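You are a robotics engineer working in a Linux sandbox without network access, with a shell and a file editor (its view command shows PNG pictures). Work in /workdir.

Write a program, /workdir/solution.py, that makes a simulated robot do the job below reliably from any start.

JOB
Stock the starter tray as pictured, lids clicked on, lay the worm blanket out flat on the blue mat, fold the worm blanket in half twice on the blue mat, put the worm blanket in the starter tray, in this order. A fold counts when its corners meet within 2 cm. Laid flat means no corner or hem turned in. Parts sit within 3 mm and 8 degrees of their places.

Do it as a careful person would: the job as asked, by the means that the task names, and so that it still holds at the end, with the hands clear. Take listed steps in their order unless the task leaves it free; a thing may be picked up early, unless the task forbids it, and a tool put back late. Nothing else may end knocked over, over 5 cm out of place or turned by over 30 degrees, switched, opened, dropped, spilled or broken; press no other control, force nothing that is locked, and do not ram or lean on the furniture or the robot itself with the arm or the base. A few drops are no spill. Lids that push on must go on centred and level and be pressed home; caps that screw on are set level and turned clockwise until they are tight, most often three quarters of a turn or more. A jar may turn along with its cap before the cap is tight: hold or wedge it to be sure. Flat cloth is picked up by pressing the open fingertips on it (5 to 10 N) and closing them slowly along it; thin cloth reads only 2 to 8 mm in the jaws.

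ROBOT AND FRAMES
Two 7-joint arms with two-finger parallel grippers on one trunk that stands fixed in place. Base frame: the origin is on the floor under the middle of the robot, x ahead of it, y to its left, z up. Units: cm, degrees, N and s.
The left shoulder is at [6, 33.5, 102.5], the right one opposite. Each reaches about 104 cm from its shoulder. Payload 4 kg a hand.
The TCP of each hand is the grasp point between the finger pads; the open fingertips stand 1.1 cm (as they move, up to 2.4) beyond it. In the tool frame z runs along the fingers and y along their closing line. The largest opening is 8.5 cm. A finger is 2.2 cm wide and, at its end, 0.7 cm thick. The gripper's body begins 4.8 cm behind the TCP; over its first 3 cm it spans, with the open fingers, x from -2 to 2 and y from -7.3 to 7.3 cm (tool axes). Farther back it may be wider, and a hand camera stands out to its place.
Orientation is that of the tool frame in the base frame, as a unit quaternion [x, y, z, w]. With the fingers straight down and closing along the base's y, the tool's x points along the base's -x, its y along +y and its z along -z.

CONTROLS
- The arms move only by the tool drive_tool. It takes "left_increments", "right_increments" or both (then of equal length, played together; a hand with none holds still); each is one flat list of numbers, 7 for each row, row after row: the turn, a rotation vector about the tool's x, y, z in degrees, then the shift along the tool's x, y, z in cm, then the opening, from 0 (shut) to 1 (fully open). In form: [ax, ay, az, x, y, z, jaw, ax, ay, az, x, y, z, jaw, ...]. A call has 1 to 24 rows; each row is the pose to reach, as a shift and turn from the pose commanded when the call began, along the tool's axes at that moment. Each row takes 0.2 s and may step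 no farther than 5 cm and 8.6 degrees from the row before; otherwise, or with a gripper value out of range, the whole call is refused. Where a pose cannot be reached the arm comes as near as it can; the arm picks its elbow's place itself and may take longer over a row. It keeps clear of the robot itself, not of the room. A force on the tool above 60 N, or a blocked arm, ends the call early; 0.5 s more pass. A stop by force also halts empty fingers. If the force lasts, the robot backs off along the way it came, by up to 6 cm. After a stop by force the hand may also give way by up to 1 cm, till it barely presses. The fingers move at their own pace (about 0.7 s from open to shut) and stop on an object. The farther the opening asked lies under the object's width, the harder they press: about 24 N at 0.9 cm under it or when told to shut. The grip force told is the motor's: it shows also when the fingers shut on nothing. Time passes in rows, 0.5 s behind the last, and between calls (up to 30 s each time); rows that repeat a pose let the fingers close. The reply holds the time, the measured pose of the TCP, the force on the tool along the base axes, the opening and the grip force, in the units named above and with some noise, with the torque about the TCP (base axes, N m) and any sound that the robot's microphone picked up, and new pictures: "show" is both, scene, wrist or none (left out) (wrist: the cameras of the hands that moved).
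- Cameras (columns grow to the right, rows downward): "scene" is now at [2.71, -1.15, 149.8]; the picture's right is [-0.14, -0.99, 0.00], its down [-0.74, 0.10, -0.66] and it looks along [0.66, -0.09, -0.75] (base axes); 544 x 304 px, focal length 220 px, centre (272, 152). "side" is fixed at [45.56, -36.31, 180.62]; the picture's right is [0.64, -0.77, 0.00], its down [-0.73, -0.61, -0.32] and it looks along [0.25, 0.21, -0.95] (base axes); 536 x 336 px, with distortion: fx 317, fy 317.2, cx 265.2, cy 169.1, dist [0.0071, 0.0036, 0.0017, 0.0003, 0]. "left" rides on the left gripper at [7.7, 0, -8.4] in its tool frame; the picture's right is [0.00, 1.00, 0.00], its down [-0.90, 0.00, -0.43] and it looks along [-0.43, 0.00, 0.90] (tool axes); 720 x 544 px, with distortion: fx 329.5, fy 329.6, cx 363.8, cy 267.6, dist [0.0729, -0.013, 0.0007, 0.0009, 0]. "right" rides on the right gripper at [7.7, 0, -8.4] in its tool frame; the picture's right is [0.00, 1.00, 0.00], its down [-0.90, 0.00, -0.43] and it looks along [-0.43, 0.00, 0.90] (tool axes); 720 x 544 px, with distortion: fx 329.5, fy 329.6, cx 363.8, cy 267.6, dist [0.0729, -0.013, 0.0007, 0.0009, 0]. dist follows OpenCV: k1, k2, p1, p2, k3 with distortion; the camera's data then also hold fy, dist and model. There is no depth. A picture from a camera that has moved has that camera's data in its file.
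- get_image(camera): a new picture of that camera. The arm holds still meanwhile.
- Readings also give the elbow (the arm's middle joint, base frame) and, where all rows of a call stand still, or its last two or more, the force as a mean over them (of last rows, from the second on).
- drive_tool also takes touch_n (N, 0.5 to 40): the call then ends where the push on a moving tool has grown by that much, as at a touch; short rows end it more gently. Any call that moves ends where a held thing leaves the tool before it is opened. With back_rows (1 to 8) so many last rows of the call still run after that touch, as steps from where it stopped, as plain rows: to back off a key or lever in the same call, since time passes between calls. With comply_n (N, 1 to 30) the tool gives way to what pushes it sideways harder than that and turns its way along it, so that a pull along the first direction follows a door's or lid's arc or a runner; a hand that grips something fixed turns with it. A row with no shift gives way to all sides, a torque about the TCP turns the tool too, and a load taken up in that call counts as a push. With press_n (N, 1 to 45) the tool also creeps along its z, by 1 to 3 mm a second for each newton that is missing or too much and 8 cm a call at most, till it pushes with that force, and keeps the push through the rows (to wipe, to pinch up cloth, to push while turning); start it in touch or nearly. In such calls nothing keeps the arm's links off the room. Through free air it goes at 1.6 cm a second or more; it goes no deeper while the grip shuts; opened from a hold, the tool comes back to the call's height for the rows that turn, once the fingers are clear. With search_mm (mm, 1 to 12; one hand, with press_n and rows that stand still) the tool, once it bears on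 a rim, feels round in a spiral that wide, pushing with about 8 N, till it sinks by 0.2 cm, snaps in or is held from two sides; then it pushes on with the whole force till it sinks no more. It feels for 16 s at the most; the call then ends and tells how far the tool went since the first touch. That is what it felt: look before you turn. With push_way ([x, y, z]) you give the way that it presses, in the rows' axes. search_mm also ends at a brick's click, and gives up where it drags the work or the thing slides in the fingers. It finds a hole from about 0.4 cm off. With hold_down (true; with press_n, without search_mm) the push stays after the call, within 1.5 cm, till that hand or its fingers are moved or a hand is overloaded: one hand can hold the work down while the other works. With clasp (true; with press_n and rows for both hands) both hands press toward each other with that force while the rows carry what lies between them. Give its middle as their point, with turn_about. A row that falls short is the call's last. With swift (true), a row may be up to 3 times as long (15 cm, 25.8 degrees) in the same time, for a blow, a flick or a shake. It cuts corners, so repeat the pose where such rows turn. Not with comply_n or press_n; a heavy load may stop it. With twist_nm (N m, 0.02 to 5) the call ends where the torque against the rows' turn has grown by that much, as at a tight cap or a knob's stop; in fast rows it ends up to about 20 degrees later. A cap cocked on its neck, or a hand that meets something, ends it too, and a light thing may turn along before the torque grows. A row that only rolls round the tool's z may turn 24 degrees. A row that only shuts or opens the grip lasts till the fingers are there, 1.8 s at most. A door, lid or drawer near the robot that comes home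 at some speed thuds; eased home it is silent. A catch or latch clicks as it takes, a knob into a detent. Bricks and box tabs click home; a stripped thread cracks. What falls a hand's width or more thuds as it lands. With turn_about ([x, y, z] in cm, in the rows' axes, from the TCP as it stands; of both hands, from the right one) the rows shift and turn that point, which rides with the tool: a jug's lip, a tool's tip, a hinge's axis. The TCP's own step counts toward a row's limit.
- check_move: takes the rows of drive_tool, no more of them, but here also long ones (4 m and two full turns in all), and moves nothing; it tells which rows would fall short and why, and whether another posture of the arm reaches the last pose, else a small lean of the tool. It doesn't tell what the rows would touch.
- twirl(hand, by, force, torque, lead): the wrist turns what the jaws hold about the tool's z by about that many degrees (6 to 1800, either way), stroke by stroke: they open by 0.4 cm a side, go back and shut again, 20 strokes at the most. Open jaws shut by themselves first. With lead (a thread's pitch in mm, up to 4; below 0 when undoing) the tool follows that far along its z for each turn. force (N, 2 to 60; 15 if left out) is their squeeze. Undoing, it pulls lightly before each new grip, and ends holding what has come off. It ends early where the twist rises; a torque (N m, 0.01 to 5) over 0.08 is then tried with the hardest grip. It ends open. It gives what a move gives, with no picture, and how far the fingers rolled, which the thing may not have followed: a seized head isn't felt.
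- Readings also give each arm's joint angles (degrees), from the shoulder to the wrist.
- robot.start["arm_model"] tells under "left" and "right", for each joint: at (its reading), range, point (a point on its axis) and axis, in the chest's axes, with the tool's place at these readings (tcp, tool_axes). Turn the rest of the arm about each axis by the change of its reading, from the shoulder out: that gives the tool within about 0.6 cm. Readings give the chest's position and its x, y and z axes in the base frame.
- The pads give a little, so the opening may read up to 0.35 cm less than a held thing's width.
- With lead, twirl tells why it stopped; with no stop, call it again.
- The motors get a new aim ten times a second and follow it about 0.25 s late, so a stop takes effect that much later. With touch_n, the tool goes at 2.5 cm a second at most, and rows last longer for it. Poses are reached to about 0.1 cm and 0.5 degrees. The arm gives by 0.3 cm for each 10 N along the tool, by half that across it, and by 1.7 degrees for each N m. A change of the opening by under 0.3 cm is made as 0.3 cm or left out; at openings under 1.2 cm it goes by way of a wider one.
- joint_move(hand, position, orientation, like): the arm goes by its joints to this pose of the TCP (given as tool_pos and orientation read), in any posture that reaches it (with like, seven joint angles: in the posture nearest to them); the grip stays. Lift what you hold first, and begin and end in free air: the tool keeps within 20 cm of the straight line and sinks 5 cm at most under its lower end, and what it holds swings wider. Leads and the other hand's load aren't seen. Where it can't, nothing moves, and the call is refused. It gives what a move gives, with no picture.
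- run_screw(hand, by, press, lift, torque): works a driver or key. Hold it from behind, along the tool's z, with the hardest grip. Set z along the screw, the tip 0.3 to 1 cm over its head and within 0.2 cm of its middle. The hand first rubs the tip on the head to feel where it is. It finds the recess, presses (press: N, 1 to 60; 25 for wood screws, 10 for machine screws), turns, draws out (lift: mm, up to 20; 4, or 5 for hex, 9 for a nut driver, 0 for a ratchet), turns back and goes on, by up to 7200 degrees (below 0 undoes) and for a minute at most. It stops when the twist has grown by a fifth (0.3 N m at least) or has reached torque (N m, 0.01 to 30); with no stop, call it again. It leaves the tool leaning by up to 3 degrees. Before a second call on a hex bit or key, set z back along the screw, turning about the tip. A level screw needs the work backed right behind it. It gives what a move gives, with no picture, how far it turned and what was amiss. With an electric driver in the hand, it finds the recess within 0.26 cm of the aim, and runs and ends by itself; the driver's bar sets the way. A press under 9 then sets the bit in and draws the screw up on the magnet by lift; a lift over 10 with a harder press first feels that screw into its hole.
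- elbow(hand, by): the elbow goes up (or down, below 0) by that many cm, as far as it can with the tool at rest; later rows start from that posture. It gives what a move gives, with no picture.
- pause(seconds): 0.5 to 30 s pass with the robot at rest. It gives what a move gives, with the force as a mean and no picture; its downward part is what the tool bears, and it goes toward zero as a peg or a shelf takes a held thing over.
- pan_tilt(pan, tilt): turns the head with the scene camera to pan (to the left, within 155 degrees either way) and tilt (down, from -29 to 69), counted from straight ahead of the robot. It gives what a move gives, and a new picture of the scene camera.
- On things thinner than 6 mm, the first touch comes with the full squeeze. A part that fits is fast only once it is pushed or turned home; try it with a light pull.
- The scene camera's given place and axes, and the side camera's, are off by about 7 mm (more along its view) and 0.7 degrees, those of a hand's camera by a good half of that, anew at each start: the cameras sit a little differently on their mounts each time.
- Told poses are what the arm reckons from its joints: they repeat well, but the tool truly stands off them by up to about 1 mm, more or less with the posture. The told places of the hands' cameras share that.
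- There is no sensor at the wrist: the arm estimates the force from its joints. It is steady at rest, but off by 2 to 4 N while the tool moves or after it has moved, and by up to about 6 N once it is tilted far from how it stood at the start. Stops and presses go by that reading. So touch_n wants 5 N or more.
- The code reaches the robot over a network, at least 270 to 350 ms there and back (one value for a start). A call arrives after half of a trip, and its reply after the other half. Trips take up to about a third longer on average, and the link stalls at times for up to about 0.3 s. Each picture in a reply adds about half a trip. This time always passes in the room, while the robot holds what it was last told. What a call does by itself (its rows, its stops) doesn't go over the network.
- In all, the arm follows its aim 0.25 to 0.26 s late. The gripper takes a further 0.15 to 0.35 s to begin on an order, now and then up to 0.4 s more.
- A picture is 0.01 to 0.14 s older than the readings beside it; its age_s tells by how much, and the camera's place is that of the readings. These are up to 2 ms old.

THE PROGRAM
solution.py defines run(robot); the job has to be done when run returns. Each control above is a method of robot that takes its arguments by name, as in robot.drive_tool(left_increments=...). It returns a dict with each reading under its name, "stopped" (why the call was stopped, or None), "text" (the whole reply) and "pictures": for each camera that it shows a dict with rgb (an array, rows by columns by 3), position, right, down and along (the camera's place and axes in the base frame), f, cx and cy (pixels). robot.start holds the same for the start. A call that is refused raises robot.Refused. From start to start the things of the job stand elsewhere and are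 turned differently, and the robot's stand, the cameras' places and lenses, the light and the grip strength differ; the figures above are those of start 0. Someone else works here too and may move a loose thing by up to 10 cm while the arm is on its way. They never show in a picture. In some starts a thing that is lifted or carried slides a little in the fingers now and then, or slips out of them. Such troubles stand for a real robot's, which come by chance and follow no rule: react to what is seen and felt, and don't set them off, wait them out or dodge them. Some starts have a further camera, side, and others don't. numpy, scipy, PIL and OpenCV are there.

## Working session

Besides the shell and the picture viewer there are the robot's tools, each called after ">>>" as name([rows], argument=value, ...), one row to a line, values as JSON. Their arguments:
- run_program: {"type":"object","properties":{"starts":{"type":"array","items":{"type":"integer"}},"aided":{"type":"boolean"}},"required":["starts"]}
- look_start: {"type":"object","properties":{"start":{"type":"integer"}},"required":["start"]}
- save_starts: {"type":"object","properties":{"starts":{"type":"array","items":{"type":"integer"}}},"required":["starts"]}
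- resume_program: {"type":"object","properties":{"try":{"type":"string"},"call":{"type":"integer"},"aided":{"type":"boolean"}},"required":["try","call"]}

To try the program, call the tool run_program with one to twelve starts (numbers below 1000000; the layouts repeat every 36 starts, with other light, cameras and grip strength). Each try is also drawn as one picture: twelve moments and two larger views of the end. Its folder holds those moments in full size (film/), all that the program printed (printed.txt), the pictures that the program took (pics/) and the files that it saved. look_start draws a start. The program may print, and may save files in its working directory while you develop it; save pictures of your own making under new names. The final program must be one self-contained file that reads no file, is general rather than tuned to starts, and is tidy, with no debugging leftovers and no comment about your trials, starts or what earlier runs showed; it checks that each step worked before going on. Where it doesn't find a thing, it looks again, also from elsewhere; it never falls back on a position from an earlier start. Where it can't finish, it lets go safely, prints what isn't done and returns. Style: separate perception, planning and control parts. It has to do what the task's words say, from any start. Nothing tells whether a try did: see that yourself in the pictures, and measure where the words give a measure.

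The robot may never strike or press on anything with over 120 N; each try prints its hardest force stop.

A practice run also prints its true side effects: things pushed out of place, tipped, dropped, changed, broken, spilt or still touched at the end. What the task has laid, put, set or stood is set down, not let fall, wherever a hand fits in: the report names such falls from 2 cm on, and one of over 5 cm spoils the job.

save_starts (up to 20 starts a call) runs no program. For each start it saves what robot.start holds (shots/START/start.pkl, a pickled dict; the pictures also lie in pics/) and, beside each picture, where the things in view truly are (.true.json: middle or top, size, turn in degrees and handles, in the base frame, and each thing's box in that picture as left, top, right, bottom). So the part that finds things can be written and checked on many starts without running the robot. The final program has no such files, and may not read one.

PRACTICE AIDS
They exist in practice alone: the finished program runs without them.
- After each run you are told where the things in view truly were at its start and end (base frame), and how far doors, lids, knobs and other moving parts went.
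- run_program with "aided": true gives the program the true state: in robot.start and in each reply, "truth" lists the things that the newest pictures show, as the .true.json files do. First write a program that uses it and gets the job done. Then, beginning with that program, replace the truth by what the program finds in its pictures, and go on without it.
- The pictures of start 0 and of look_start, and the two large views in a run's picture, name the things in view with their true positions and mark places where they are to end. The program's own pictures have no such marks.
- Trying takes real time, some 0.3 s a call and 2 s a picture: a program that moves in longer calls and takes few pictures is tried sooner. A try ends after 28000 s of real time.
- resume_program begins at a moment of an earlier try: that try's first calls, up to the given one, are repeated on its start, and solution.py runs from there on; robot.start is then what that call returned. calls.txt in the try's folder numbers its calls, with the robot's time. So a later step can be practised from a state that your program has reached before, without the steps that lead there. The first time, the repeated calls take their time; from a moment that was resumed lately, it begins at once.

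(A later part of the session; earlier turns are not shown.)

View /workdir/v/a.png

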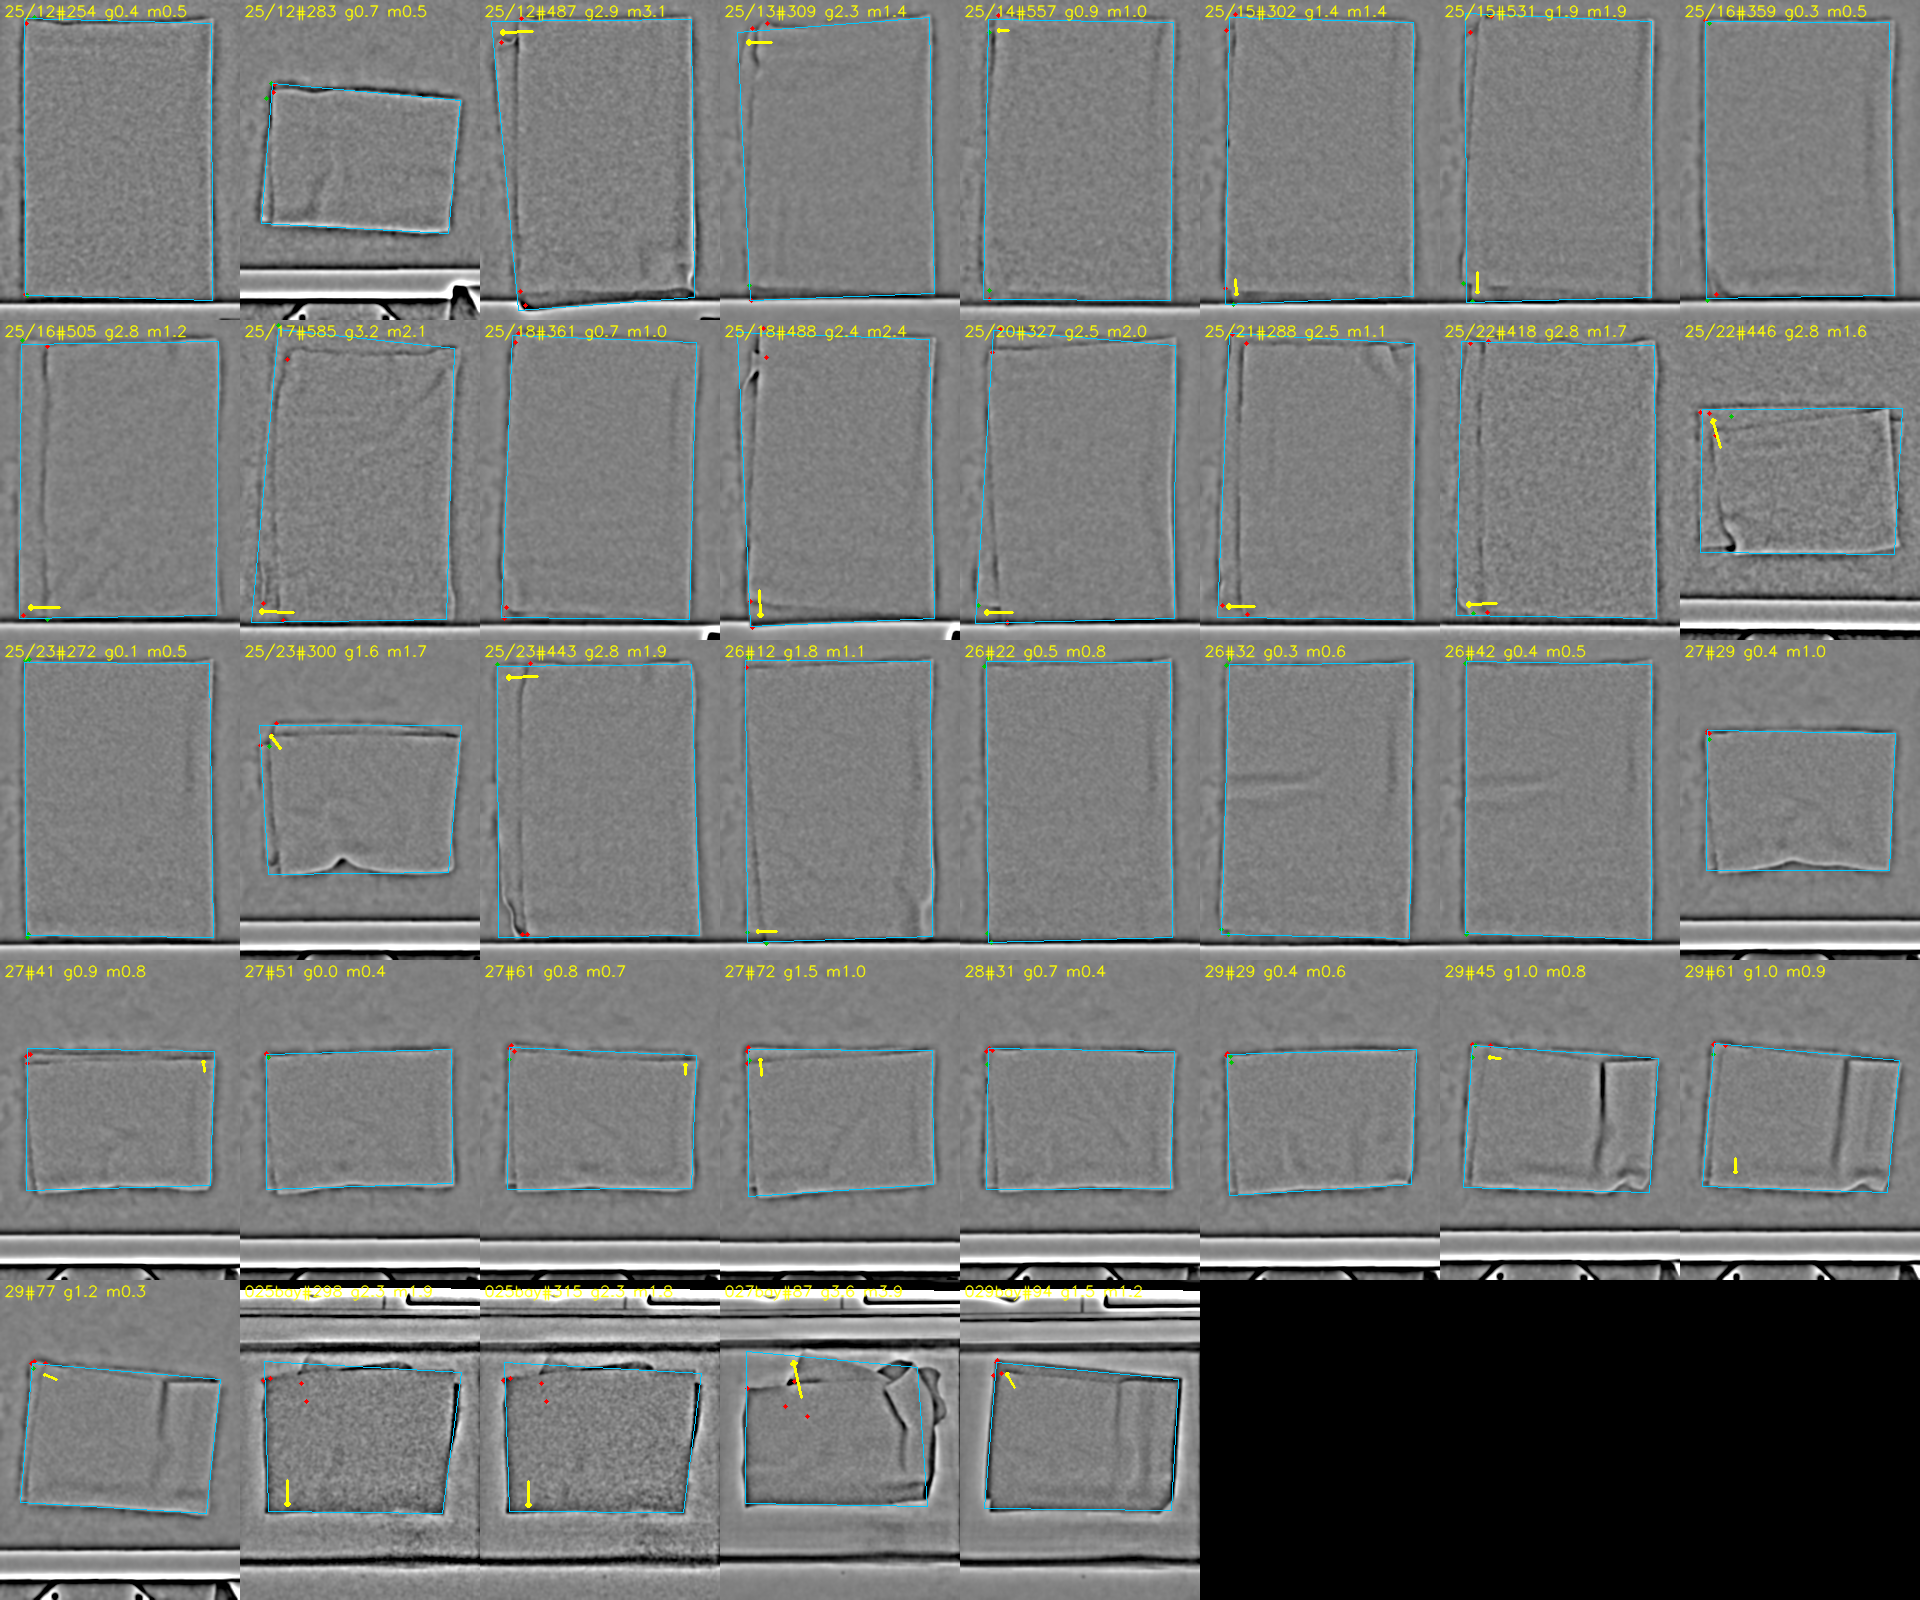

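```bash
cd /workdir; wc -l src/*.py; cat src/00_head.py src/10_camera.py src/30_cloth.py
```

```text
   72 src/00_head.py
   86 src/10_camera.py
  204 src/20_parts.py
  344 src/30_cloth.py
   97 src/40_plan.py
  318 src/45_plan_cloth.py
  131 src/50_control.py
  234 src/60_stock.py
  406 src/70_blanket.py
   18 src/90_run.py
 1910 total
"""Stock the starter tray, then lay out, fold twice and pack the worm blanket.

Parts of this file: geometry, perception (pictures in, places out), planning (places in,
poses out), control (poses in, robot calls out) and the job's steps.
Units are cm, degrees and N; places are in the robot's base frame.
"""
from dataclasses import dataclass, replace
from itertools import combinations, permutations, product

import cv2
import numpy as np
from scipy.ndimage import binary_fill_holes, distance_transform_edt, map_coordinates
from scipy.optimize import least_squares
from scipy.spatial import ConvexHull
from scipy.spatial.transform import Rotation

# ======================================================================== geometry

UP = np.array([0.0, 0.0, 1.0])
HANDS = ("left", "right")
SIDE = {"left": 1, "right": -1}
OTHER = {"left": "right", "right": "left"}


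def unit(v):
    v = np.asarray(v, float)
    return v / np.maximum(np.linalg.norm(v, axis=-1, keepdims=True), 1e-9)


def dist(a, b):
    return np.linalg.norm(np.asarray(a, float) - np.asarray(b, float), axis=-1)


def heading(v):
    return np.degrees(np.arctan2(v[1], v[0]))


def way(angle):
    return np.array([np.cos(np.radians(angle)), np.sin(np.radians(angle))])


def wrap(angle, period=360):
    return (angle + period / 2) % period - period / 2


def square(v):
    """v turned a quarter to the left."""
    return np.array([-v[1], v[0]])


def cross2(a, b):
    return a[..., 0] * b[..., 1] - a[..., 1] * b[..., 0]


def xyz(p, z):
    """The point, or the points, p at height z."""
    p = np.asarray(p, float)
    return np.concatenate([p[..., :2], np.full(p.shape[:-1] + (1,), z, float)], axis=-1)


def turn(axis, angle):
    return Rotation.from_rotvec(np.radians(angle) * unit(axis)).as_matrix()


def ramp(x, low, high):
    """0 at low, 1 at high, linear in between."""
    return np.clip((x - low) / (high - low), 0, 1)


def grid(xs, ys):
    return np.stack(np.meshgrid(xs, ys, indexing="ij"), axis=-1)

# ======================================================================== perception: pictures

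# Hue window and least saturation of each paint, in a picture balanced on the white table.
PAINTS = {"red": (-18, 16, 0.40), "yellow": (39, 70, 0.48), "green": (95, 170, 0.25),
          "blue": (195, 235, 0.25), "brown": (5, 36, 0.38)}


class View:
    """One picture with the camera that took it."""

    def __init__(self, picture, mount=None, cast=None):
        self.raw = np.asarray(picture["rgb"], np.float32)
        self.told_place = np.array(picture["position"], float)
        self.told_axes = np.array([picture[k] for k in ("right", "down", "along")], float).T
        self.focal = np.array([picture["f"], picture.get("fy", picture["f"])])
        self.centre = np.array([picture["cx"], picture["cy"]])
        self.lens = np.array(picture.get("dist", np.zeros(5)), float)
        self.remount(np.zeros(6) if mount is None else mount)
        unclipped = self.raw[self.raw.max(axis=2) < 252]
        least = unclipped.min(axis=1)
        low, high = np.percentile(least, [94, 99])
        white = np.median(unclipped[(least >= low) & (least <= high)], axis=0)
        self.cast = white / white.mean() if cast is None else cast
        self.rgb = cv2.GaussianBlur(self.raw / (self.cast * white.mean()).astype(np.float32), (0, 0), 0.7)
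        self.hsv = cv2.cvtColor(self.rgb, cv2.COLOR_RGB2HSV)
        self.grey = np.log(self.rgb.mean(axis=-1) + 0.01)
        self._paints = {}

    def remount(self, mount):
        """Apply the camera's true seat: a shift (cm) and a turn (degrees) in its own axes."""
        self.place = self.told_place + self.told_axes @ mount[:3]
        self.axes = self.told_axes @ Rotation.from_rotvec(np.radians(mount[3:])).as_matrix()

    def project(self, points):
        q = (np.asarray(points, float) - self.place) @ self.axes
        depth = np.maximum(q[..., 2], 0.1)
        x, y = q[..., 0] / depth, q[..., 1] / depth
        r = np.minimum(x * x + y * y, 3)
        k1, k2, p1, p2, k3 = self.lens
        gain = 1 + r * (k1 + r * (k2 + r * k3))
        bent = np.stack([x * gain + 2 * p1 * x * y + p2 * (r + 2 * x * x),
                         y * gain + p1 * (r + 2 * y * y) + 2 * p2 * x * y], axis=-1)
        return bent * self.focal + self.centre

    def sample(self, image, uv):
        """The image at the pixel places uv; zero outside the picture."""
        at = [uv[..., 1], uv[..., 0]]
        if image.ndim == 2:
            return map_coordinates(image, at, order=1)
        return np.stack([map_coordinates(image[..., k], at, order=1) for k in range(3)], axis=-1)

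    def shows(self, uv, margin=3):
        size = np.array(self.raw.shape[1::-1])
        return ((uv >= margin) & (uv < size - margin)).all(axis=-1)

    def paint(self, name):
        """How much each pixel looks like that paint, from 0 to 1."""
        if name not in self._paints:
            hue, saturation, value = np.moveaxis(self.hsv, -1, 0)
            if name == "white":
                like = ramp(saturation, 0.36, 0.22)
            else:
                low, high, least = PAINTS[name]
                off = np.abs(wrap(hue - (low + high) / 2)) - (high - low) / 2
                like = ramp(off, 3, -3) * ramp(saturation, least - 0.06, least + 0.06) * ramp(value, 0.06, 0.12)
            self._paints[name] = like.astype(np.float32)
        return self._paints[name]

    def contrast(self, uv, normal, reach=1.2):
        """Colour difference across the pixel places uv, along their normals."""
        a, b = (np.sqrt(self.sample(self.rgb, uv + s * reach * normal) + 0.02) for s in (1, -1))
        return dist(a, b) * self.shows(uv)

    def edges(self, uv, normal, span):
        """The sharpest colour step within span pixels of each place; also its strength."""
        steps = np.arange(-span, span + 0.01, 0.2)
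        line = uv[:, None] + normal[:, None] * steps[:, None]
        a, b = (self.sample(self.rgb, line + s * 0.7 * normal[:, None]) for s in (1, -1))
        slope = dist(a, b)
        peak = np.zeros_like(slope, bool)
        peak[:, 1:-1] = (slope[:, 1:-1] >= slope[:, :-2]) & (slope[:, 1:-1] > slope[:, 2:])
        merit = slope * peak * np.exp(-0.5 * (steps / (0.6 * span)) ** 2)
        best = merit.argmax(axis=1)
        rows = np.arange(len(uv))
        return line[rows, best], (slope * peak)[rows, best] * self.shows(uv, span + 2)

# ======================================================================== perception: mat and blanket

CELL = 0.1                  # of the charts, which show the table from straight above
MAT_THICK = 0.2
LONG, SHORT = 37.2, 27.2    # the blanket's hems
FLAT, HALVED, QUARTERED = (SHORT, LONG), (27.3, 18.5), (13.7, 18.5)     # its depth and width, step by step


@dataclass
class Mat:
    centre: np.ndarray
    half: np.ndarray        # half its depth and half its width
    angle: float
    z: float

    @property
    def axes(self):
        return np.array([way(self.angle), square(way(self.angle))])

    def at(self, ahead, left):
        return self.centre + np.array([ahead, left]) @ self.axes

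    def local(self, p):
        """How far ahead of the middle and to the left of it p lies."""
        return (p[..., :2] - self.centre) @ self.axes.T

    def margin(self, p):
        """How far inside the mat's border p lies."""
        return (self.half - np.abs(self.local(p))).min(axis=-1)

    def border(self):
        """Points along the straight parts of the border, and the outward ways there."""
        runs = np.linspace(-0.88, 0.88, 30)
        sides = [(s, t, s, 0) for s in (1, -1) for t in runs] + [(t, s, 0, s) for s in (1, -1) for t in runs]
        sides = np.array(sides)
        return xyz(self.centre + (sides[:, :2] * self.half) @ self.axes, self.z), xyz(sides[:, 2:] @ self.axes, 0)


def chart_places(low, high):
    return grid(np.arange(low[0], high[0], CELL), np.arange(low[1], high[1], CELL))


def patches(mask, places, thinnest=3):
    """Outlines of the patches of a chart, the largest first; thinnest is in cells."""
    mask = cv2.morphologyEx(mask.astype(np.uint8), cv2.MORPH_OPEN, np.ones((thinnest, thinnest)))
    contours = sorted(cv2.findContours(mask, cv2.RETR_EXTERNAL, cv2.CHAIN_APPROX_NONE)[0], key=cv2.contourArea)
    return [places[c[:, 0, 1], c[:, 0, 0]] for c in reversed(contours)]


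def area(polygon):
    """Positive for a polygon that runs counterclockwise."""
    return cross2(polygon, np.roll(polygon, -1, axis=0)).sum() / 2


def find_mat(view, z, region):
    places = chart_places(region[::2], region[1::2])
    blue = view.sample(view.paint("blue"), view.project(xyz(places, z))) > 0.5
    large = [patch for patch in patches(blue, places) if abs(area(patch)) > 60]
    if not large:
        return None
    centre, size, angle = cv2.minAreaRect(np.concatenate(large).astype(np.float32))
    if min(size) < SHORT or max(size) < LONG:
        return None
    size = size if abs(wrap(angle, 180)) <= 45 else size[::-1]
    return Mat(np.array(centre), np.array(size) / 2, wrap(angle, 90), z)


def seat_on_mat(mat, seated, unseated):
    """From the mat's border as a seated camera and another one see it: the exact mat, and the other's seat."""
    def unpack(x):
        for view in unseated:
            view.remount(x[:6])
        return Mat(x[6:8], x[8:10], x[10], mat.z)

    def marks_of(view, points, outward, span):
        uv = view.project(points)
        normals = unit(view.project(points + 0.1 * outward) - uv)
        pixels, strength = view.edges(uv, normals, span)
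        inside, outside = (pixels + s * 3 * normals for s in (-1, 1))
        good = ((strength > 0.04) & (view.sample(view.paint("blue"), inside) > 0.5)
                & (view.sample(view.paint("white"), outside) > 0.5) & (view.sample(view.hsv[..., 2], outside) > 0.45))
        return view, good, pixels[good], normals[good]

    def residuals(x):
        points = unpack(x).border()[0]
        return np.concatenate([((view.project(points[good]) - pixels) * normals).sum(axis=-1)
                               for view, good, pixels, normals in marks] + [2 * x[:6]])

    x = np.r_[np.zeros(6), mat.centre, mat.half, mat.angle]
    for span in (12, 4):
        marks = [marks_of(view, *unpack(x).border(), span) for view in seated + unseated]
        fit = least_squares(residuals, x, loss="soft_l1", f_scale=0.5)
        x = fit.x
    if min(good.sum() for _, good, _, _ in marks) < 25 or np.median(np.abs(fit.fun)) > 0.6:
        return None
    return unpack(x), x[:6]


def warmth(view, places, z):
    """How much redder than blue the picture is at these places; greenish things count as cold."""
    red, green, blue = np.moveaxis(view.sample(view.rgb, view.project(xyz(places, z))) + 0.01, -1, 0)
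    return cv2.GaussianBlur(np.log(red / blue), (0, 0), 0.8) * (red > 0.98 * green)


class BlanketFinder:
    """Finds the blanket by its warm colour. The tray is of a like colour and is looked into apart."""

    def __init__(self, mat, rings):
        self.mat = mat
        self.rings = rings

    def chart(self, view, places):
        """At which of the places the blanket lies; the blue mat allows a lower threshold."""
        z = self.mat.z + 0.3
        foot = tray_corners(self.rings)
        rim = xyz(foot, z + TRAY_WALL) - view.place
        hidden = ConvexHull(np.concatenate([foot, (view.place + rim * (z - view.place[2]) / rim[:, 2:])[:, :2]]))
        clear = (places @ hidden.equations[:, :2].T + hidden.equations[:, 2] > 0.5).any(axis=-1)
        return clear & (warmth(view, places, z) > np.where(self.mat.margin(places) > 0.3, 0.14, 0.3))

    def outline(self, view):
        """The outline on and about the mat, or None."""
        mat = self.mat
        places = chart_places(mat.centre - mat.half - (3, 12), mat.centre + mat.half + (3, 8))
        found = patches(self.chart(view, places), places)
        return Outline(found[0], view, mat.z + 0.3) if found and abs(area(found[0])) > 40 else None

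    def packet(self, view):
        """The outline in the tray's big bay, or None."""
        middle, along, inward = tray_frame(self.rings)
        places = middle + chart_places((-9.8, 4.0), (9.8, 28.8)) @ [along, inward]
        warm = np.clip(200 * warmth(view, places, self.mat.z + 0.8), 0, 255).astype(np.uint8)
        mask = cv2.threshold(warm, 0, 1, cv2.THRESH_OTSU)[1] > 0
        found = patches(binary_fill_holes(mask), places, 15)
        distinct = found and not mask.all() and np.median(warm[mask]) - np.median(warm[~mask]) > 45
        return Outline(found[0], view, self.mat.z + 0.8) if distinct and abs(area(found[0])) > 60 else None

    def edge(self, view, place, inward):
        """Where the edge near place really is, looking along inward; None if there is none."""
        depths = np.arange(2.5, -2.5, -0.02)
        lines = place + grid(depths, np.linspace(-1, 1, 21)) @ [inward, square(inward)]
        end = int(np.median(self.chart(view, lines).argmin(axis=0)))
        return place + depths[end] * inward if end else None

    def tip(self, view, place, inward):
        """The outermost point near place, or else the edge there; None if there is neither."""
        places = chart_places(place - 4, place + 4)
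        for ring in patches(self.chart(view, places), places)[:1]:
            out = (place - ring) @ inward - 0.25 * np.abs(cross2(ring - place, inward))
            tip = ring[out > out.max() - 0.2].mean(axis=0) - 0.1 * inward
            if dist(tip, place) < 2.2:
                return tip
        return self.edge(view, place, inward)

    def corner(self, view, place, inward, sideways):
        """Where the two edges near place really meet, looking along inward and sideways; None if they don't."""
        first, second = self.edge(view, place + 2.2 * sideways, inward), self.edge(view, place + 2 * inward, sideways)
        if first is None or second is None:
            return None
        return place + (first - place) @ inward * inward + (second - place) @ sideways * sideways

    def breadth(self, view, place, inward):
        """From end to end along the edge at place, a little inside it."""
        runs = np.arange(5, 17, CELL)
        lines = [place + grid(np.arange(2.5, 4, CELL), side * runs) @ [inward, square(inward)] for side in (1, -1)]
        return sum(runs[np.argmin(self.chart(view, line).mean(axis=0) > 0.5)] for line in lines)


@dataclass
class Corner:
    place: np.ndarray
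    inward: np.ndarray      # halfway between its two edges
    flaw: float             # 0 for a sharp right angle with straight edges
    index: int              # along the outline


class Outline:
    """The blanket from above, as a view shows it at height z: points running counterclockwise, one CELL apart."""

    def __init__(self, contour, view, z):
        self.view, self.z = view, z
        ring = cv2.approxPolyDP(contour.astype(np.float32), 0.9 * CELL, True)[:, 0].astype(float)
        ring = ring if area(ring) > 0 else ring[::-1]
        ring = np.concatenate([ring, ring[:1]])
        run = np.r_[0, np.cumsum(dist(ring[1:], ring[:-1]))]
        steps = np.arange(0, run[-1], CELL)
        self.points = np.stack([np.interp(steps, run, ring[:, k]) for k in (0, 1)], axis=-1)
        self.centre = self.points.mean(axis=0)
        self.cover = area(self.points) / (LONG * SHORT)
        self._origin = self.points.min(axis=0) - 1
        cells = np.round((self.points - self._origin) / CELL).astype(np.int32)
        filled = cv2.fillPoly(np.zeros(cells.max(axis=0) + 10, np.uint8), [cells[:, ::-1].copy()], 1)
        self._depths = CELL * (distance_transform_edt(filled) - distance_transform_edt(1 - filled) - 0.5)

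    def stretch(self, start, stop):
        """The points from one index to another, counterclockwise."""
        count = len(self.points)
        return self.points[np.arange(start, start + (stop - start) % count + 1) % count]

    def corner(self, index):
        place = self.points[index]
        edges, feet, wobble = [], [], 0
        for part in (self.stretch(index + 8, index + 55), self.stretch(index - 55, index - 8)):
            foot = part.mean(axis=0)
            edge = np.linalg.svd(part - foot, full_matrices=False)[2][0]
            edges.append(edge * np.sign(edge @ (foot - place)))
            feet.append(foot)
            wobble = max(wobble, np.abs(cross2(part - foot, edge)).max())
        inward = unit(square(edges[0]) - square(edges[1]) + edges[0] + edges[1])
        blunt = max(cross2(edges[0], place - feet[0]), 0) + max(cross2(place - feet[1], edges[1]), 0)
        angle = (heading(edges[1]) - heading(edges[0])) % 360
        return Corner(place, inward, abs(angle - 90) / 15 + wobble / 0.25 + blunt / 0.3, index)

    def corners(self):
        """All that sticks out at less than 130 degrees, in order along the outline."""
        back, on = (np.roll(self.points, k, axis=0) - self.points for k in (25, -25))
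        angles = np.degrees(np.arctan2(cross2(on, back), (on * back).sum(axis=-1))) % 360
        kept = []
        for index in np.argsort(angles):
            if angles[index] < 130 and all(dist(self.points[index], self.points[k]) > 3 for k in kept):
                kept.append(index)
        return [self.corner(index) for index in sorted(kept)]

    def outermost(self, angle):
        return self.corner((self.points @ way(angle)).argmax())

    def ends(self):
        """The two points that lie farthest apart, the left one first."""
        hull = ConvexHull(self.points).vertices
        pair = max(combinations(hull, 2), key=lambda pair: dist(*self.points[list(pair)]))
        ends = [replace(self.corner(index), inward=unit(self.centre - self.points[index])) for index in pair]
        return sorted(ends, key=lambda end: -end.place[1])

    def depth(self, places):
        """How far inside the outline the places lie."""
        cells = ((places - self._origin) / CELL).reshape(-1, 2)
        return map_coordinates(self._depths, cells.T, order=1, mode="nearest").reshape(np.shape(places)[:-1])

    def inside(self):
        """Places well inside the outline."""
        places = chart_places(self.points.min(axis=0), self.points.max(axis=0))[::15, ::15].reshape(-1, 2)
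        return places[self.depth(places) > 1.5]

    def shade(self, places):
        return self.view.sample(self.view.grey, self.view.project(xyz(places, self.z)))

    def shade_lines(self, band, border):
        """For each line along a band of places: how much darker it is than either neighbour, on the blanket."""
        shade, inside = self.shade(band), self.depth(band[:, 3:-3]) > border
        return np.array([((beside - shade[:, 3:-3]) * inside).mean(axis=0) for beside in (shade[:, :-6], shade[:, 6:])])

    def shadowed(self, place):
        """Whether something that is turned over casts a shadow on the blanket near place."""
        places = chart_places(place - 1.8, place + 1.8)
        shade = self.shade(places)[self.depth(places) > 0.2]
        return np.percentile(shade, 1) < np.median(shade) - 0.2

    def setback(self, corner, along, inward):
        """How far inside a corner the upper layer's hem passes, by the shadow that it casts along a side."""
        depths = np.arange(-1, 4.5, 0.08)
        band = grid(np.arange(1, 9, CELL), depths)
        bands = [corner + band @ [along + slope * inward, inward] for slope in np.arange(-0.16, 0.17, 0.02)]
        inner = np.array([self.shade_lines(band, 0.6).mean(axis=0) for band in bands])
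        outer = np.array([self.shade_lines(band, 0.22).min(axis=0) for band in bands])
        darkness, grain = np.maximum(inner, outer).max(axis=0), np.median(np.abs(inner[:, len(depths) // 2:]))
        self.dbg=(darkness.max(),grain)
        return max(depths[3 + darkness.argmax()] + 0.25, 0) if darkness.max() > 0.008 + 3 * grain else 0.0

    def seam(self, peak, toward):
        """How sharp a line runs over the blanket, some way from a corner and about toward another."""
        band = grid(np.arange(9, 18, CELL), np.arange(-2.2, 2.2, 0.08))
        return max(np.abs(self.shade_lines(peak + band @ [along, square(along)], 0.65).mean(axis=0)).max()
                   for along in way(heading(toward - peak) + np.arange(-20, 20.1, 1.0)).T)

    def long_chords(self):
        return [(a, b) for a, b in permutations(self.corners(), 2) if LONG - 8 < dist(a.place, b.place) < LONG + 2]

    def outer_hems(self):
        """Long hems along the outline, as (corner, corner, doubt)."""
        return [(a, b, self.bulge(a, b)) for a, b in self.long_chords() if self.bulge(a, b) < 4.5]

    def upper_hems(self):
        """Of the blanket doubled along its diagonal: long hems that run over it, in the same form."""
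        seams = [(a, b, self.seam(a.place, b.place)) for a, b in self.long_chords() if a.place[0] > b.place[0] + 7]
        return [(a, b, 0.3 / seam) for a, b, seam in seams if seam > 0.012]

    def bulge(self, a, b):
        """How far the outline strays from the straight line between two corners."""
        return np.abs(cross2(self.stretch(a.index, b.index) - a.place, unit(b.place - a.place))).max()


def straight_part(points, facing):
    """The line along which most of a side runs, as (outward way, its reach that way); dents count little."""
    ways = way(facing + np.arange(-15, 15.1, 0.25)).T
    reaches = ways @ points[::3].T
    lines = np.percentile(reaches, np.arange(35, 100, 5), axis=1)
    off = reaches - lines[..., None]
    cost = np.where(off > 0, np.minimum(off, 1.5), np.minimum(-off, 0.35)).sum(axis=-1)
    best = np.unravel_index(cost.argmin(), cost.shape)
    return ways[best[1]], lines[best]


class Sheet:
    """An outline taken as a rectangle that lies about square to the robot.

    Corners count counterclockwise from the far left one, and so do the sides that begin at them.
    """

    def __init__(self, outline):
        self.outline = outline
        self.angle = wrap(cv2.minAreaRect(outline.points.astype(np.float32))[2], 90)
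        self.corners = [replace(outline.outermost(angle), inward=-way(angle))
                        for angle in self.angle + np.arange(45, 360, 90)]
        self.places = np.array([corner.place for corner in self.corners])
        self.sides = [outline.stretch(self.corners[k].index, self.corners[(k + 1) % 4].index) for k in range(4)]
        lines = [straight_part(side, self.angle + 90 * k + 90) for k, side in enumerate(self.sides)]
        self.outward = np.array([outward for outward, _ in lines])
        self.frame = np.array([np.linalg.solve(self.outward[[k - 1, k]], [lines[k - 1][1], lines[k][1]])
                               for k in range(4)])
        self.left, self.near, self.right, self.far = (self.frame + np.roll(self.frame, -1, axis=0)) / 2

    def lengths(self):
        return dist(self.frame, np.roll(self.frame, -1, axis=0))

    def notches(self):
        """Where the outline falls short of the frame: (place on the outline, way from the frame to there)."""
        points = self.outline.points
        nearest = points[dist(points[:, None], self.frame).argmin(axis=0)]
        notches = [(place, (place - corner) * (self.outline.depth(corner) < 0))
                   for place, corner in zip(nearest, self.frame)]
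        for side, corner, outward in zip(self.sides, self.frame, self.outward):
            middle = side[min(25, len(side) // 2):max(len(side) - 25, len(side) // 2 + 1)]
            place = middle[(middle @ outward).argmin()]
            notches.append((place, min((place - corner) @ outward, 0) * outward))
        return notches

    def slack(self, size):
        """By how much the frame differs from a rectangle of that depth and width."""
        return max(*np.abs(self.lengths() - np.tile(size, 2)), np.ptp(dist(self.frame[:2], self.frame[2:])) / 2)

    def misfit(self, size):
        """By how much the outline does."""
        return max(self.slack(size), *(np.abs((side - corner) @ outward).max()
                                       for side, corner, outward in zip(self.sides, self.frame, self.outward)))
```

```bash
cd /workdir; cat src/45_plan_cloth.py
```

```text
# ======================================================================== planning: the blanket

TOE = np.array([-1.1, 0, TIP])      # the edge of the leaning fingertips that touches first, in tool axes
LEAN = 20                           # of the fingers, wherever the reach allows it
FLAT_AHEAD = -2.2                   # of the flat blanket's middle from the mat's
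WIPE_DEPTH = 1.35
UNROLL_DEPTH = 1.4
PACK_INSET = 0.9
TRAIL = 1.0
CREASE = {HALVED: 2, QUARTERED: 1}  # the side of the sheet that the last fold has made


def toe_axes(hand, toe, yaw, pitch, roll=0, level=True):
    """The tool axes nearest to yaw, pitch and roll that keep the toe in easy reach, and how far off they are.

    Roll points the fingers away from the robot. A level hand turns rather than rolls, so that both
    fingertips meet the mat; any other rolls rather than turns, so that what it holds is not twisted.
    """
    outward = wrap(radial(hand, toe) - yaw)
    give, tips = grid(np.arange(70), np.arange(66 - pitch)).reshape(-1, 2).T
    turns, rolls = max(abs(outward) - 100, 0) + give * level, give * (not level)
    angles = np.stack([yaw + np.sign(outward) * turns, np.sign(outward) * (roll + rolls), -pitch - tips], axis=-1)
    axes = Rotation.from_euler("ZXY", angles, degrees=True).as_matrix() * [1, -1, -1]
    beyond = dist(toe - axes @ (TOE + WRIST_BACK * UP), SHOULDER[hand]) - EASY_REACH
    strain = np.sqrt(turns ** 2 + rolls ** 2 + 1.5 * tips ** 2) + 50 * np.maximum(beyond, 0)
    return axes[strain.argmin()], strain.min()


def toe_pose(hand, toe, yaw, pitch=LEAN, jaw=None, roll=0, level=True):
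    """A hand that leans the other way is raised, so that the fingertips' front edge is at the toe's height."""
    axes = toe_axes(hand, toe, yaw, pitch, roll, level)[0]
    return toe - axes @ [TOE[0], 0, tip_length(jaw or 0)] + max(2 * TOE[0] * axes[2, 0], 0) * UP, axes, jaw


@dataclass
class Pinch:
    """The open fingertips are pressed on the blanket and closed, so that it rises between them."""
    hand: str
    kind: str               # what lies at place: "tip", "edge", "corner" or "middle" of the blanket
    place: np.ndarray
    inward: np.ndarray
    depth: float            # of the toe, from place along inward
    yaw: float
    pitch: float
    opening: float
    shift: float = -0.15    # of the hand along inward while the fingers close
    roll: float = 0.0
    aside: float = 0.0      # of the toe, to the left of inward

    @property
    def toe(self):
        return self.place + self.depth * self.inward + self.aside * square(self.inward)

    def pose(self, z):
        return toe_pose(self.hand, xyz(self.toe, z), self.yaw, self.pitch, self.opening, self.roll)


@dataclass
class Site:
    """Where the fingers may go down."""
    mat: Mat
    obstacles: list
    misses: list            # places where a pinch has failed

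    def cost(self, pinch):
        """How awkward a pinch is; infinite where it would come near other things."""
        ahead, left = self.mat.local(pinch.toe)
        if abs(ahead + 1.2) > self.mat.half[0] or left > self.mat.half[1] + 0.5:
            return np.inf
        if clearance(*pinch.pose(self.mat.z), self.obstacles) < 0.2:
            return np.inf
        strain = toe_axes(pinch.hand, xyz(pinch.toe, self.mat.z), pinch.yaw, pinch.pitch)[1]
        return (strain / 25) ** 2 + 8 * sum(dist(pinch.place, place) < 2.5 for place in self.misses)

    def best(self, options):
        """Of (pinch, cost of its own) options the best pinch, or None, and its whole cost."""
        costs = [self.cost(pinch) + cost for pinch, cost in options]
        return (options[np.argmin(costs)][0], min(costs)) if np.isfinite(costs).any() else (None, np.inf)


def corner_pinches(hand, corner, clean=False):
    """The two ways to take a corner: facing into it, and out of it.

    At a clean corner the fingers stand beside the edges and push them up. Elsewhere they stand on the
    blanket, which takes only the top layer.
    """
    yaw, where = heading(corner.inward), (hand, "tip", corner.place, corner.inward)
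    if clean:
        return [Pinch(*where, -0.2, yaw, -15, 4.4), Pinch(*where, 1.9, yaw + 180, LEAN, 4.4)]
    return [Pinch(*where, 2.8, yaw, LEAN, 4.6), Pinch(*where, 3.2, yaw + 180, LEAN, 4.6)]


def middle_pinches(hand, outline, cost):
    """Options for taking the top layer anywhere, with the cost of each place."""
    return [(Pinch(hand, "middle", place, way(yaw), 0, yaw, LEAN, 5.0), cost(place))
            for place in outline.inside() for yaw in [radial(hand, place)]]


def plan_first_pinch(outline, site, by_end):
    """An end of a heap is most likely a corner. Layers that cling together part best from inside."""
    ends = [(pinch, 3 * rank + (hand != HANDS[rank])) for rank, end in enumerate(outline.ends())
            for hand in HANDS for pinch in corner_pinches(hand, end)]
    middles = middle_pinches("right", outline, lambda place: abs(outline.depth(place) - 4) + (7 if by_end else -30))
    return site.best(ends + middles)[0]


def plan_unfolding_pinch(hand, sheet, site):
    """The folded blanket has a corner of its own on top at the far left."""
    inside = sheet.corners[0].place + 3.5 * sheet.corners[0].inward
    return site.best(middle_pinches(hand, sheet.outline, lambda place: 2 * dist(place, inside)))[0]


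def plan_tail_pinch(hand, tail, site):
    return site.best([(pinch, 0) for pinch in corner_pinches(hand, tail)])[0]


def plan_hems(hems, outline, site, last_body):
    """Ways to take these hems, the most promising first, each as (pinches, body).

    body is 1 if the blanket lies on the robot's side of the hem, else -1. A hem that hung free when
    the blanket was last spread is the cleaner one.
    """
    plans = []
    for a, b, doubt in hems:
        left, right = sorted((a, b), key=lambda corner: -corner.place @ way(80))
        body = int(np.sign(cross2(left.place - right.place, outline.centre - right.place)))
        best = {hand: site.best([(pinch, min(corner.flaw, 8) / 2)
                                 for pinch in corner_pinches(hand, corner, corner.flaw < 5)])
                for hand, corner in zip(HANDS, (left, right))}
        cost = sum(cost for _, cost in best.values()) + doubt + max(LONG - dist(a.place, b.place), 0) / 2
        if abs(wrap(heading(left.place - right.place) - 80)) < 65 and cost < 45:
            plans.append((cost + 7 * (body == last_body), {hand: best[hand][0] for hand in HANDS}, body))
    return [plan[1:] for plan in sorted(plans, key=lambda plan: plan[0])]


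@dataclass
class Stroke:
    """The shut fingertips are pressed on the blanket and moved; its top layer goes with them."""
    place: np.ndarray
    shift: np.ndarray


def plan_wipe(sheet, mat):
    """Strokes that draw the far or the near corners out, a little beyond their places on the mat."""
    ahead = way((mat.angle + sheet.angle) / 2)
    middle = mat.at(FLAT_AHEAD, mat.local(sheet.outline.centre)[1] / 2)
    signs = np.array([(1, 1), (-1, 1), (-1, -1), (1, -1)])
    axes = np.array([ahead, square(ahead)])
    needs = np.array([SHORT / 2 + 0.9, LONG / 2 + 0.8]) - (sheet.places - middle) @ axes.T * signs
    pair = max((0, 3), (1, 2), key=lambda pair: needs[pair, 0].sum())
    shifts = np.clip(needs, (0.6, 0), (4.5, 4)) * signs @ axes
    return {hand: Stroke(sheet.places[k] + WIPE_DEPTH * sheet.corners[k].inward, shifts[k]) for hand, k in zip(HANDS, pair)}


def plan_unrolling(outline, place, dent):
    """A stroke for a dent in the outline: what is turned over is pushed out, what is turned under rolled out."""
    width, inward = min(np.linalg.norm(dent), 2.5), unit(dent)
    inside = unit(inward + unit(outline.centre - place))
    if outline.shadowed(place):
        return Stroke(place + (width + 0.9) * inside, -(1.5 * width + 1.3) * inward)
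    return Stroke(place + (width + UNROLL_DEPTH) * inside, (2 * width + 1.2) * inward)


def plan_gathering(sheet, side):
    """Strokes that draw the far (1) or the near (-1) corners inward, which rolls out whatever lies under them."""
    corners = [sheet.corners[k] for k in ((0, 3) if side > 0 else (1, 2))]
    return {hand: Stroke(corner.place + 3.8 * corner.inward, 4.2 * corner.inward) for hand, corner in zip(HANDS, corners)}


def plan_dressing(sheet, size):
    """By how much the corners of a fold miss each other at the worst, and the stroke that mends it.

    An upper layer that falls short shows its hem. One that is too long shows in the length from the crease.
    """
    outline, lengths, crease = sheet.outline, sheet.lengths(), CREASE[size]
    out, opening = -sheet.outward[crease], (crease + 2) % 4
    spread = max(lengths[opening] - size[opening % 2], 0)
    sides = {opening: (opening + 3) % 4, (opening + 1) % 4: (opening + 1) % 4}      # beside each open corner
    insets = {k: outline.setback(sheet.frame[k], -out, -sheet.outward[side]) for k, side in sides.items()}
    options = []
    for k, side in sides.items():
        corner, aside = sheet.frame[k], sheet.outward[side]
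        short = outline.setback(corner, -aside, -out)
        inset = insets[k] if any(insets.values()) or spread < 1.2 or k == opening else spread
        pull = short * out + min(inset, spread + 0.8) * aside
        options.append((np.linalg.norm(pull),
                        Stroke(corner - (short + 1.1) * out - (inset + 1.1) * aside, pull + 0.1 * unit(pull))))
        long = 2 * (lengths[side] - size[side % 2]) * (short < 0.3)
        options.append((long - 0.3, Stroke(corner - (lengths[side] - 3) * out - 2.5 * aside, -min(long, 2.5) * out)))
    return max(options, key=lambda option: option[0])


def plan_first_fold(sheet):
    """Pinches at the middles of the long hems. The half that is laid under takes up a little more."""
    ahead = unit(sheet.far - sheet.near)
    far, near = (place + 0.25 * square(ahead) for place in (sheet.far, sheet.near))
    return {"left": Pinch("left", "edge", far, -ahead, 2.0, heading(ahead), 28, 4.0),
            "right": Pinch("right", "edge", near, ahead, 1.3, heading(ahead), 22, 4.0)}


def plan_second_fold(sheet):
    """Pinches at the middles of the open hems, on the left, and of the first crease.

    At the hems the fingers lean back, and their front edge comes down on the upper layer.
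    """
    across = unit(sheet.left - sheet.right)
    return {"left": Pinch("left", "edge", sheet.left, -across, -0.65, heading(-across), -12, 3.8),
            "right": Pinch("right", "edge", sheet.right, across, 1.3, heading(across), 28, 3.8)}


def plan_packet_pinches(sheet):
    """Pinches across the second crease at its two ends; the finger that stands on the packet stays put."""
    across = unit(sheet.frame[1] - sheet.frame[2])
    return {hand: Pinch(hand, "corner", corner, -square(across), 0.5, heading(-SIDE[hand] * across), 26, 3.6,
                        shift=1.5, roll=roll, aside=-SIDE[hand] * inset)
            for hand, corner, roll, inset in zip(HANDS, sheet.frame[1:3], (9, 14), (PACK_INSET, 1.4))}


def plan_strip(hand, mat, height):
    """Poses that hang the blanket from one hand, and paths that draw its lowest point out under the other."""
    def pose(left, up, yaw, pitch):
        return toe_pose(hand, xyz(mat.at(-9.5, SIDE[hand] * left - 4), mat.z + up), -SIDE[hand] * yaw, pitch)

    watching = xyz(mat.at(-16, -SIDE[hand] * 14 - 4), mat.z + 30), hand_axes(0, 15), FULL_OPEN
    return [pose(-18, height + 19, 50, 40)], {
        hand: [pose(-16, height + 12, 50, 40), pose(3, height + 4, 70, 32), pose(22.5, height, 85, 25)],
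        OTHER[hand]: [(None, None, None)] * 2 + [watching]}


@dataclass
class Bar:
    """The two toes with the blanket between them. The angle is that of the way from the right toe to the left."""
    middle: np.ndarray
    angle: float
    span: float

    @classmethod
    def between(cls, toes):
        across = (toes["left"] - toes["right"])[:2]
        return cls((toes["left"] + toes["right"]) / 2, heading(across), np.linalg.norm(across))

    def toe(self, hand):
        return self.middle + xyz(SIDE[hand] * self.span / 2 * way(self.angle), 0)

    def toward(self, other, share):
        return Bar(self.middle + share * (other.middle - self.middle),
                   self.angle + share * wrap(other.angle - self.angle), self.span + share * (other.span - self.span))


def bar_paths(bars, yaws, pitches):
    """Poses that take both toes from the first bar through the others; the yaws count from the bar's angle."""
    steps = [a.toward(b, share) for a, b in zip(bars, bars[1:])
             for count in [int(max(dist(a.toe(hand), b.toe(hand)) for hand in HANDS) // 12) + 1]
             for share in np.arange(1, count + 1) / count]
    return {hand: [toe_pose(hand, bar.toe(hand), bar.angle + yaws[hand], pitch, level=False) for bar in steps]
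            for hand, pitch in zip(HANDS, pitches)}


@dataclass
class Laying:
    """The blanket is lifted till it hangs free, then lowered while the hands draw it out."""
    lifting: list           # bars
    end: Bar                # on the surface, under the last place of the toes
    back: np.ndarray        # the way that the blanket trails
    course: tuple           # (way still to go, height) of the toes
    step: float
    pitches: tuple = (LEAN, LEAN)
    narrowing: float = 0.0  # of the bar on the last stretch

    @property
    def lowering(self):
        bars = [replace(self.end, middle=self.end.middle + xyz(ahead * self.back, up)) for ahead, up in self.course]
        return bars[:-1] + [replace(bars[-1], span=self.end.span - self.narrowing)]


def plan_doubling(mat, held):
    """From the diagonal: lay the blanket down doubled, with the other two corners ahead."""
    return Laying([], Bar(xyz(mat.at(-15, -3.5), mat.z), mat.angle + 90, held.span), way(mat.angle),
                  ((25, 27), (25, 22), (5, 5), (0, 1.5)), 2.4)


def plan_spreading(mat, held, body, pitches):
    """From a long hem: lay the blanket out. The hands come down moving inward, so that the corners trail."""
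    def bar(ahead, up):
        return Bar(xyz(mat.at(FLAT_AHEAD + ahead, 0), mat.z + up), mat.angle + 90, held.span)

    run = 30.5 if body > 0 else 29.0
    return Laying([bar(0, SHORT + 2.4)], bar(body * (SHORT / 2 - 0.2), 0), -body * way(mat.angle),
                  ((run, SHORT + 2.4), (run, SHORT - 1.5), (4, 3.5), (0.5 - TRAIL, 0.7 + 2 * TRAIL), (1.6 * TRAIL, 0.6)), 2.4, pitches, 3.4 * TRAIL)


def plan_first_laying(mat, held):
    """From the middle line: lay the two halves down together, the crease on the right."""
    top = Bar(xyz(held.middle, mat.z + 18.8), held.angle, held.span + 0.2)
    return Laying([top], Bar(xyz(mat.at(-2.7, -12), mat.z), mat.angle, top.span), way(mat.angle + 90),
                  ((21.3, 18.8), (21.3, 17.2), (15.3, 14.1), (3, 2.2), (0, 0.9)), 1.8)


def plan_second_laying(mat, held):
    """From the middle line of the folded blanket: lay it down with the new crease toward the robot."""
    top = Bar(xyz(held.middle, mat.z + 13.9), held.angle, held.span + 0.2)
    end = Bar(xyz(mat.at(-11.5, mat.local(held.middle)[1]), mat.z), mat.angle + 90, top.span)
    return Laying([top], end, way(mat.angle),
                  ((20.4, 13.9), (20.4, 12.3), (17.4, 10.9), (8.4, 8.9), (2.5, 2.2), (0, 0.9)), 1.5, (28, 28))


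def plan_packing(rings, held):
    """Carry the packet over the tray's wall and lay it down in the middle of the big bay."""
    middle, along, inward = tray_frame(rings)
    floor = min(ring[2] for ring in rings.values())

    def bar(place, up):
        return Bar(xyz(place, floor + up), heading(inward), held.span + 0.2)

    lifting = [bar(held.middle[:2] + 4 * along, 16), bar(middle + 32 * inward - 4 * along, 16)]
    return Laying(lifting, bar(middle + 16.5 * inward - 5.8 * along, 0), along,
                  ((13.7, 16), (13.7, 12.1), (10.7, 10.7), (6.7, 8.7), (2.5, 2.2), (0, 1.0)), 1.5, (28, 18))
```

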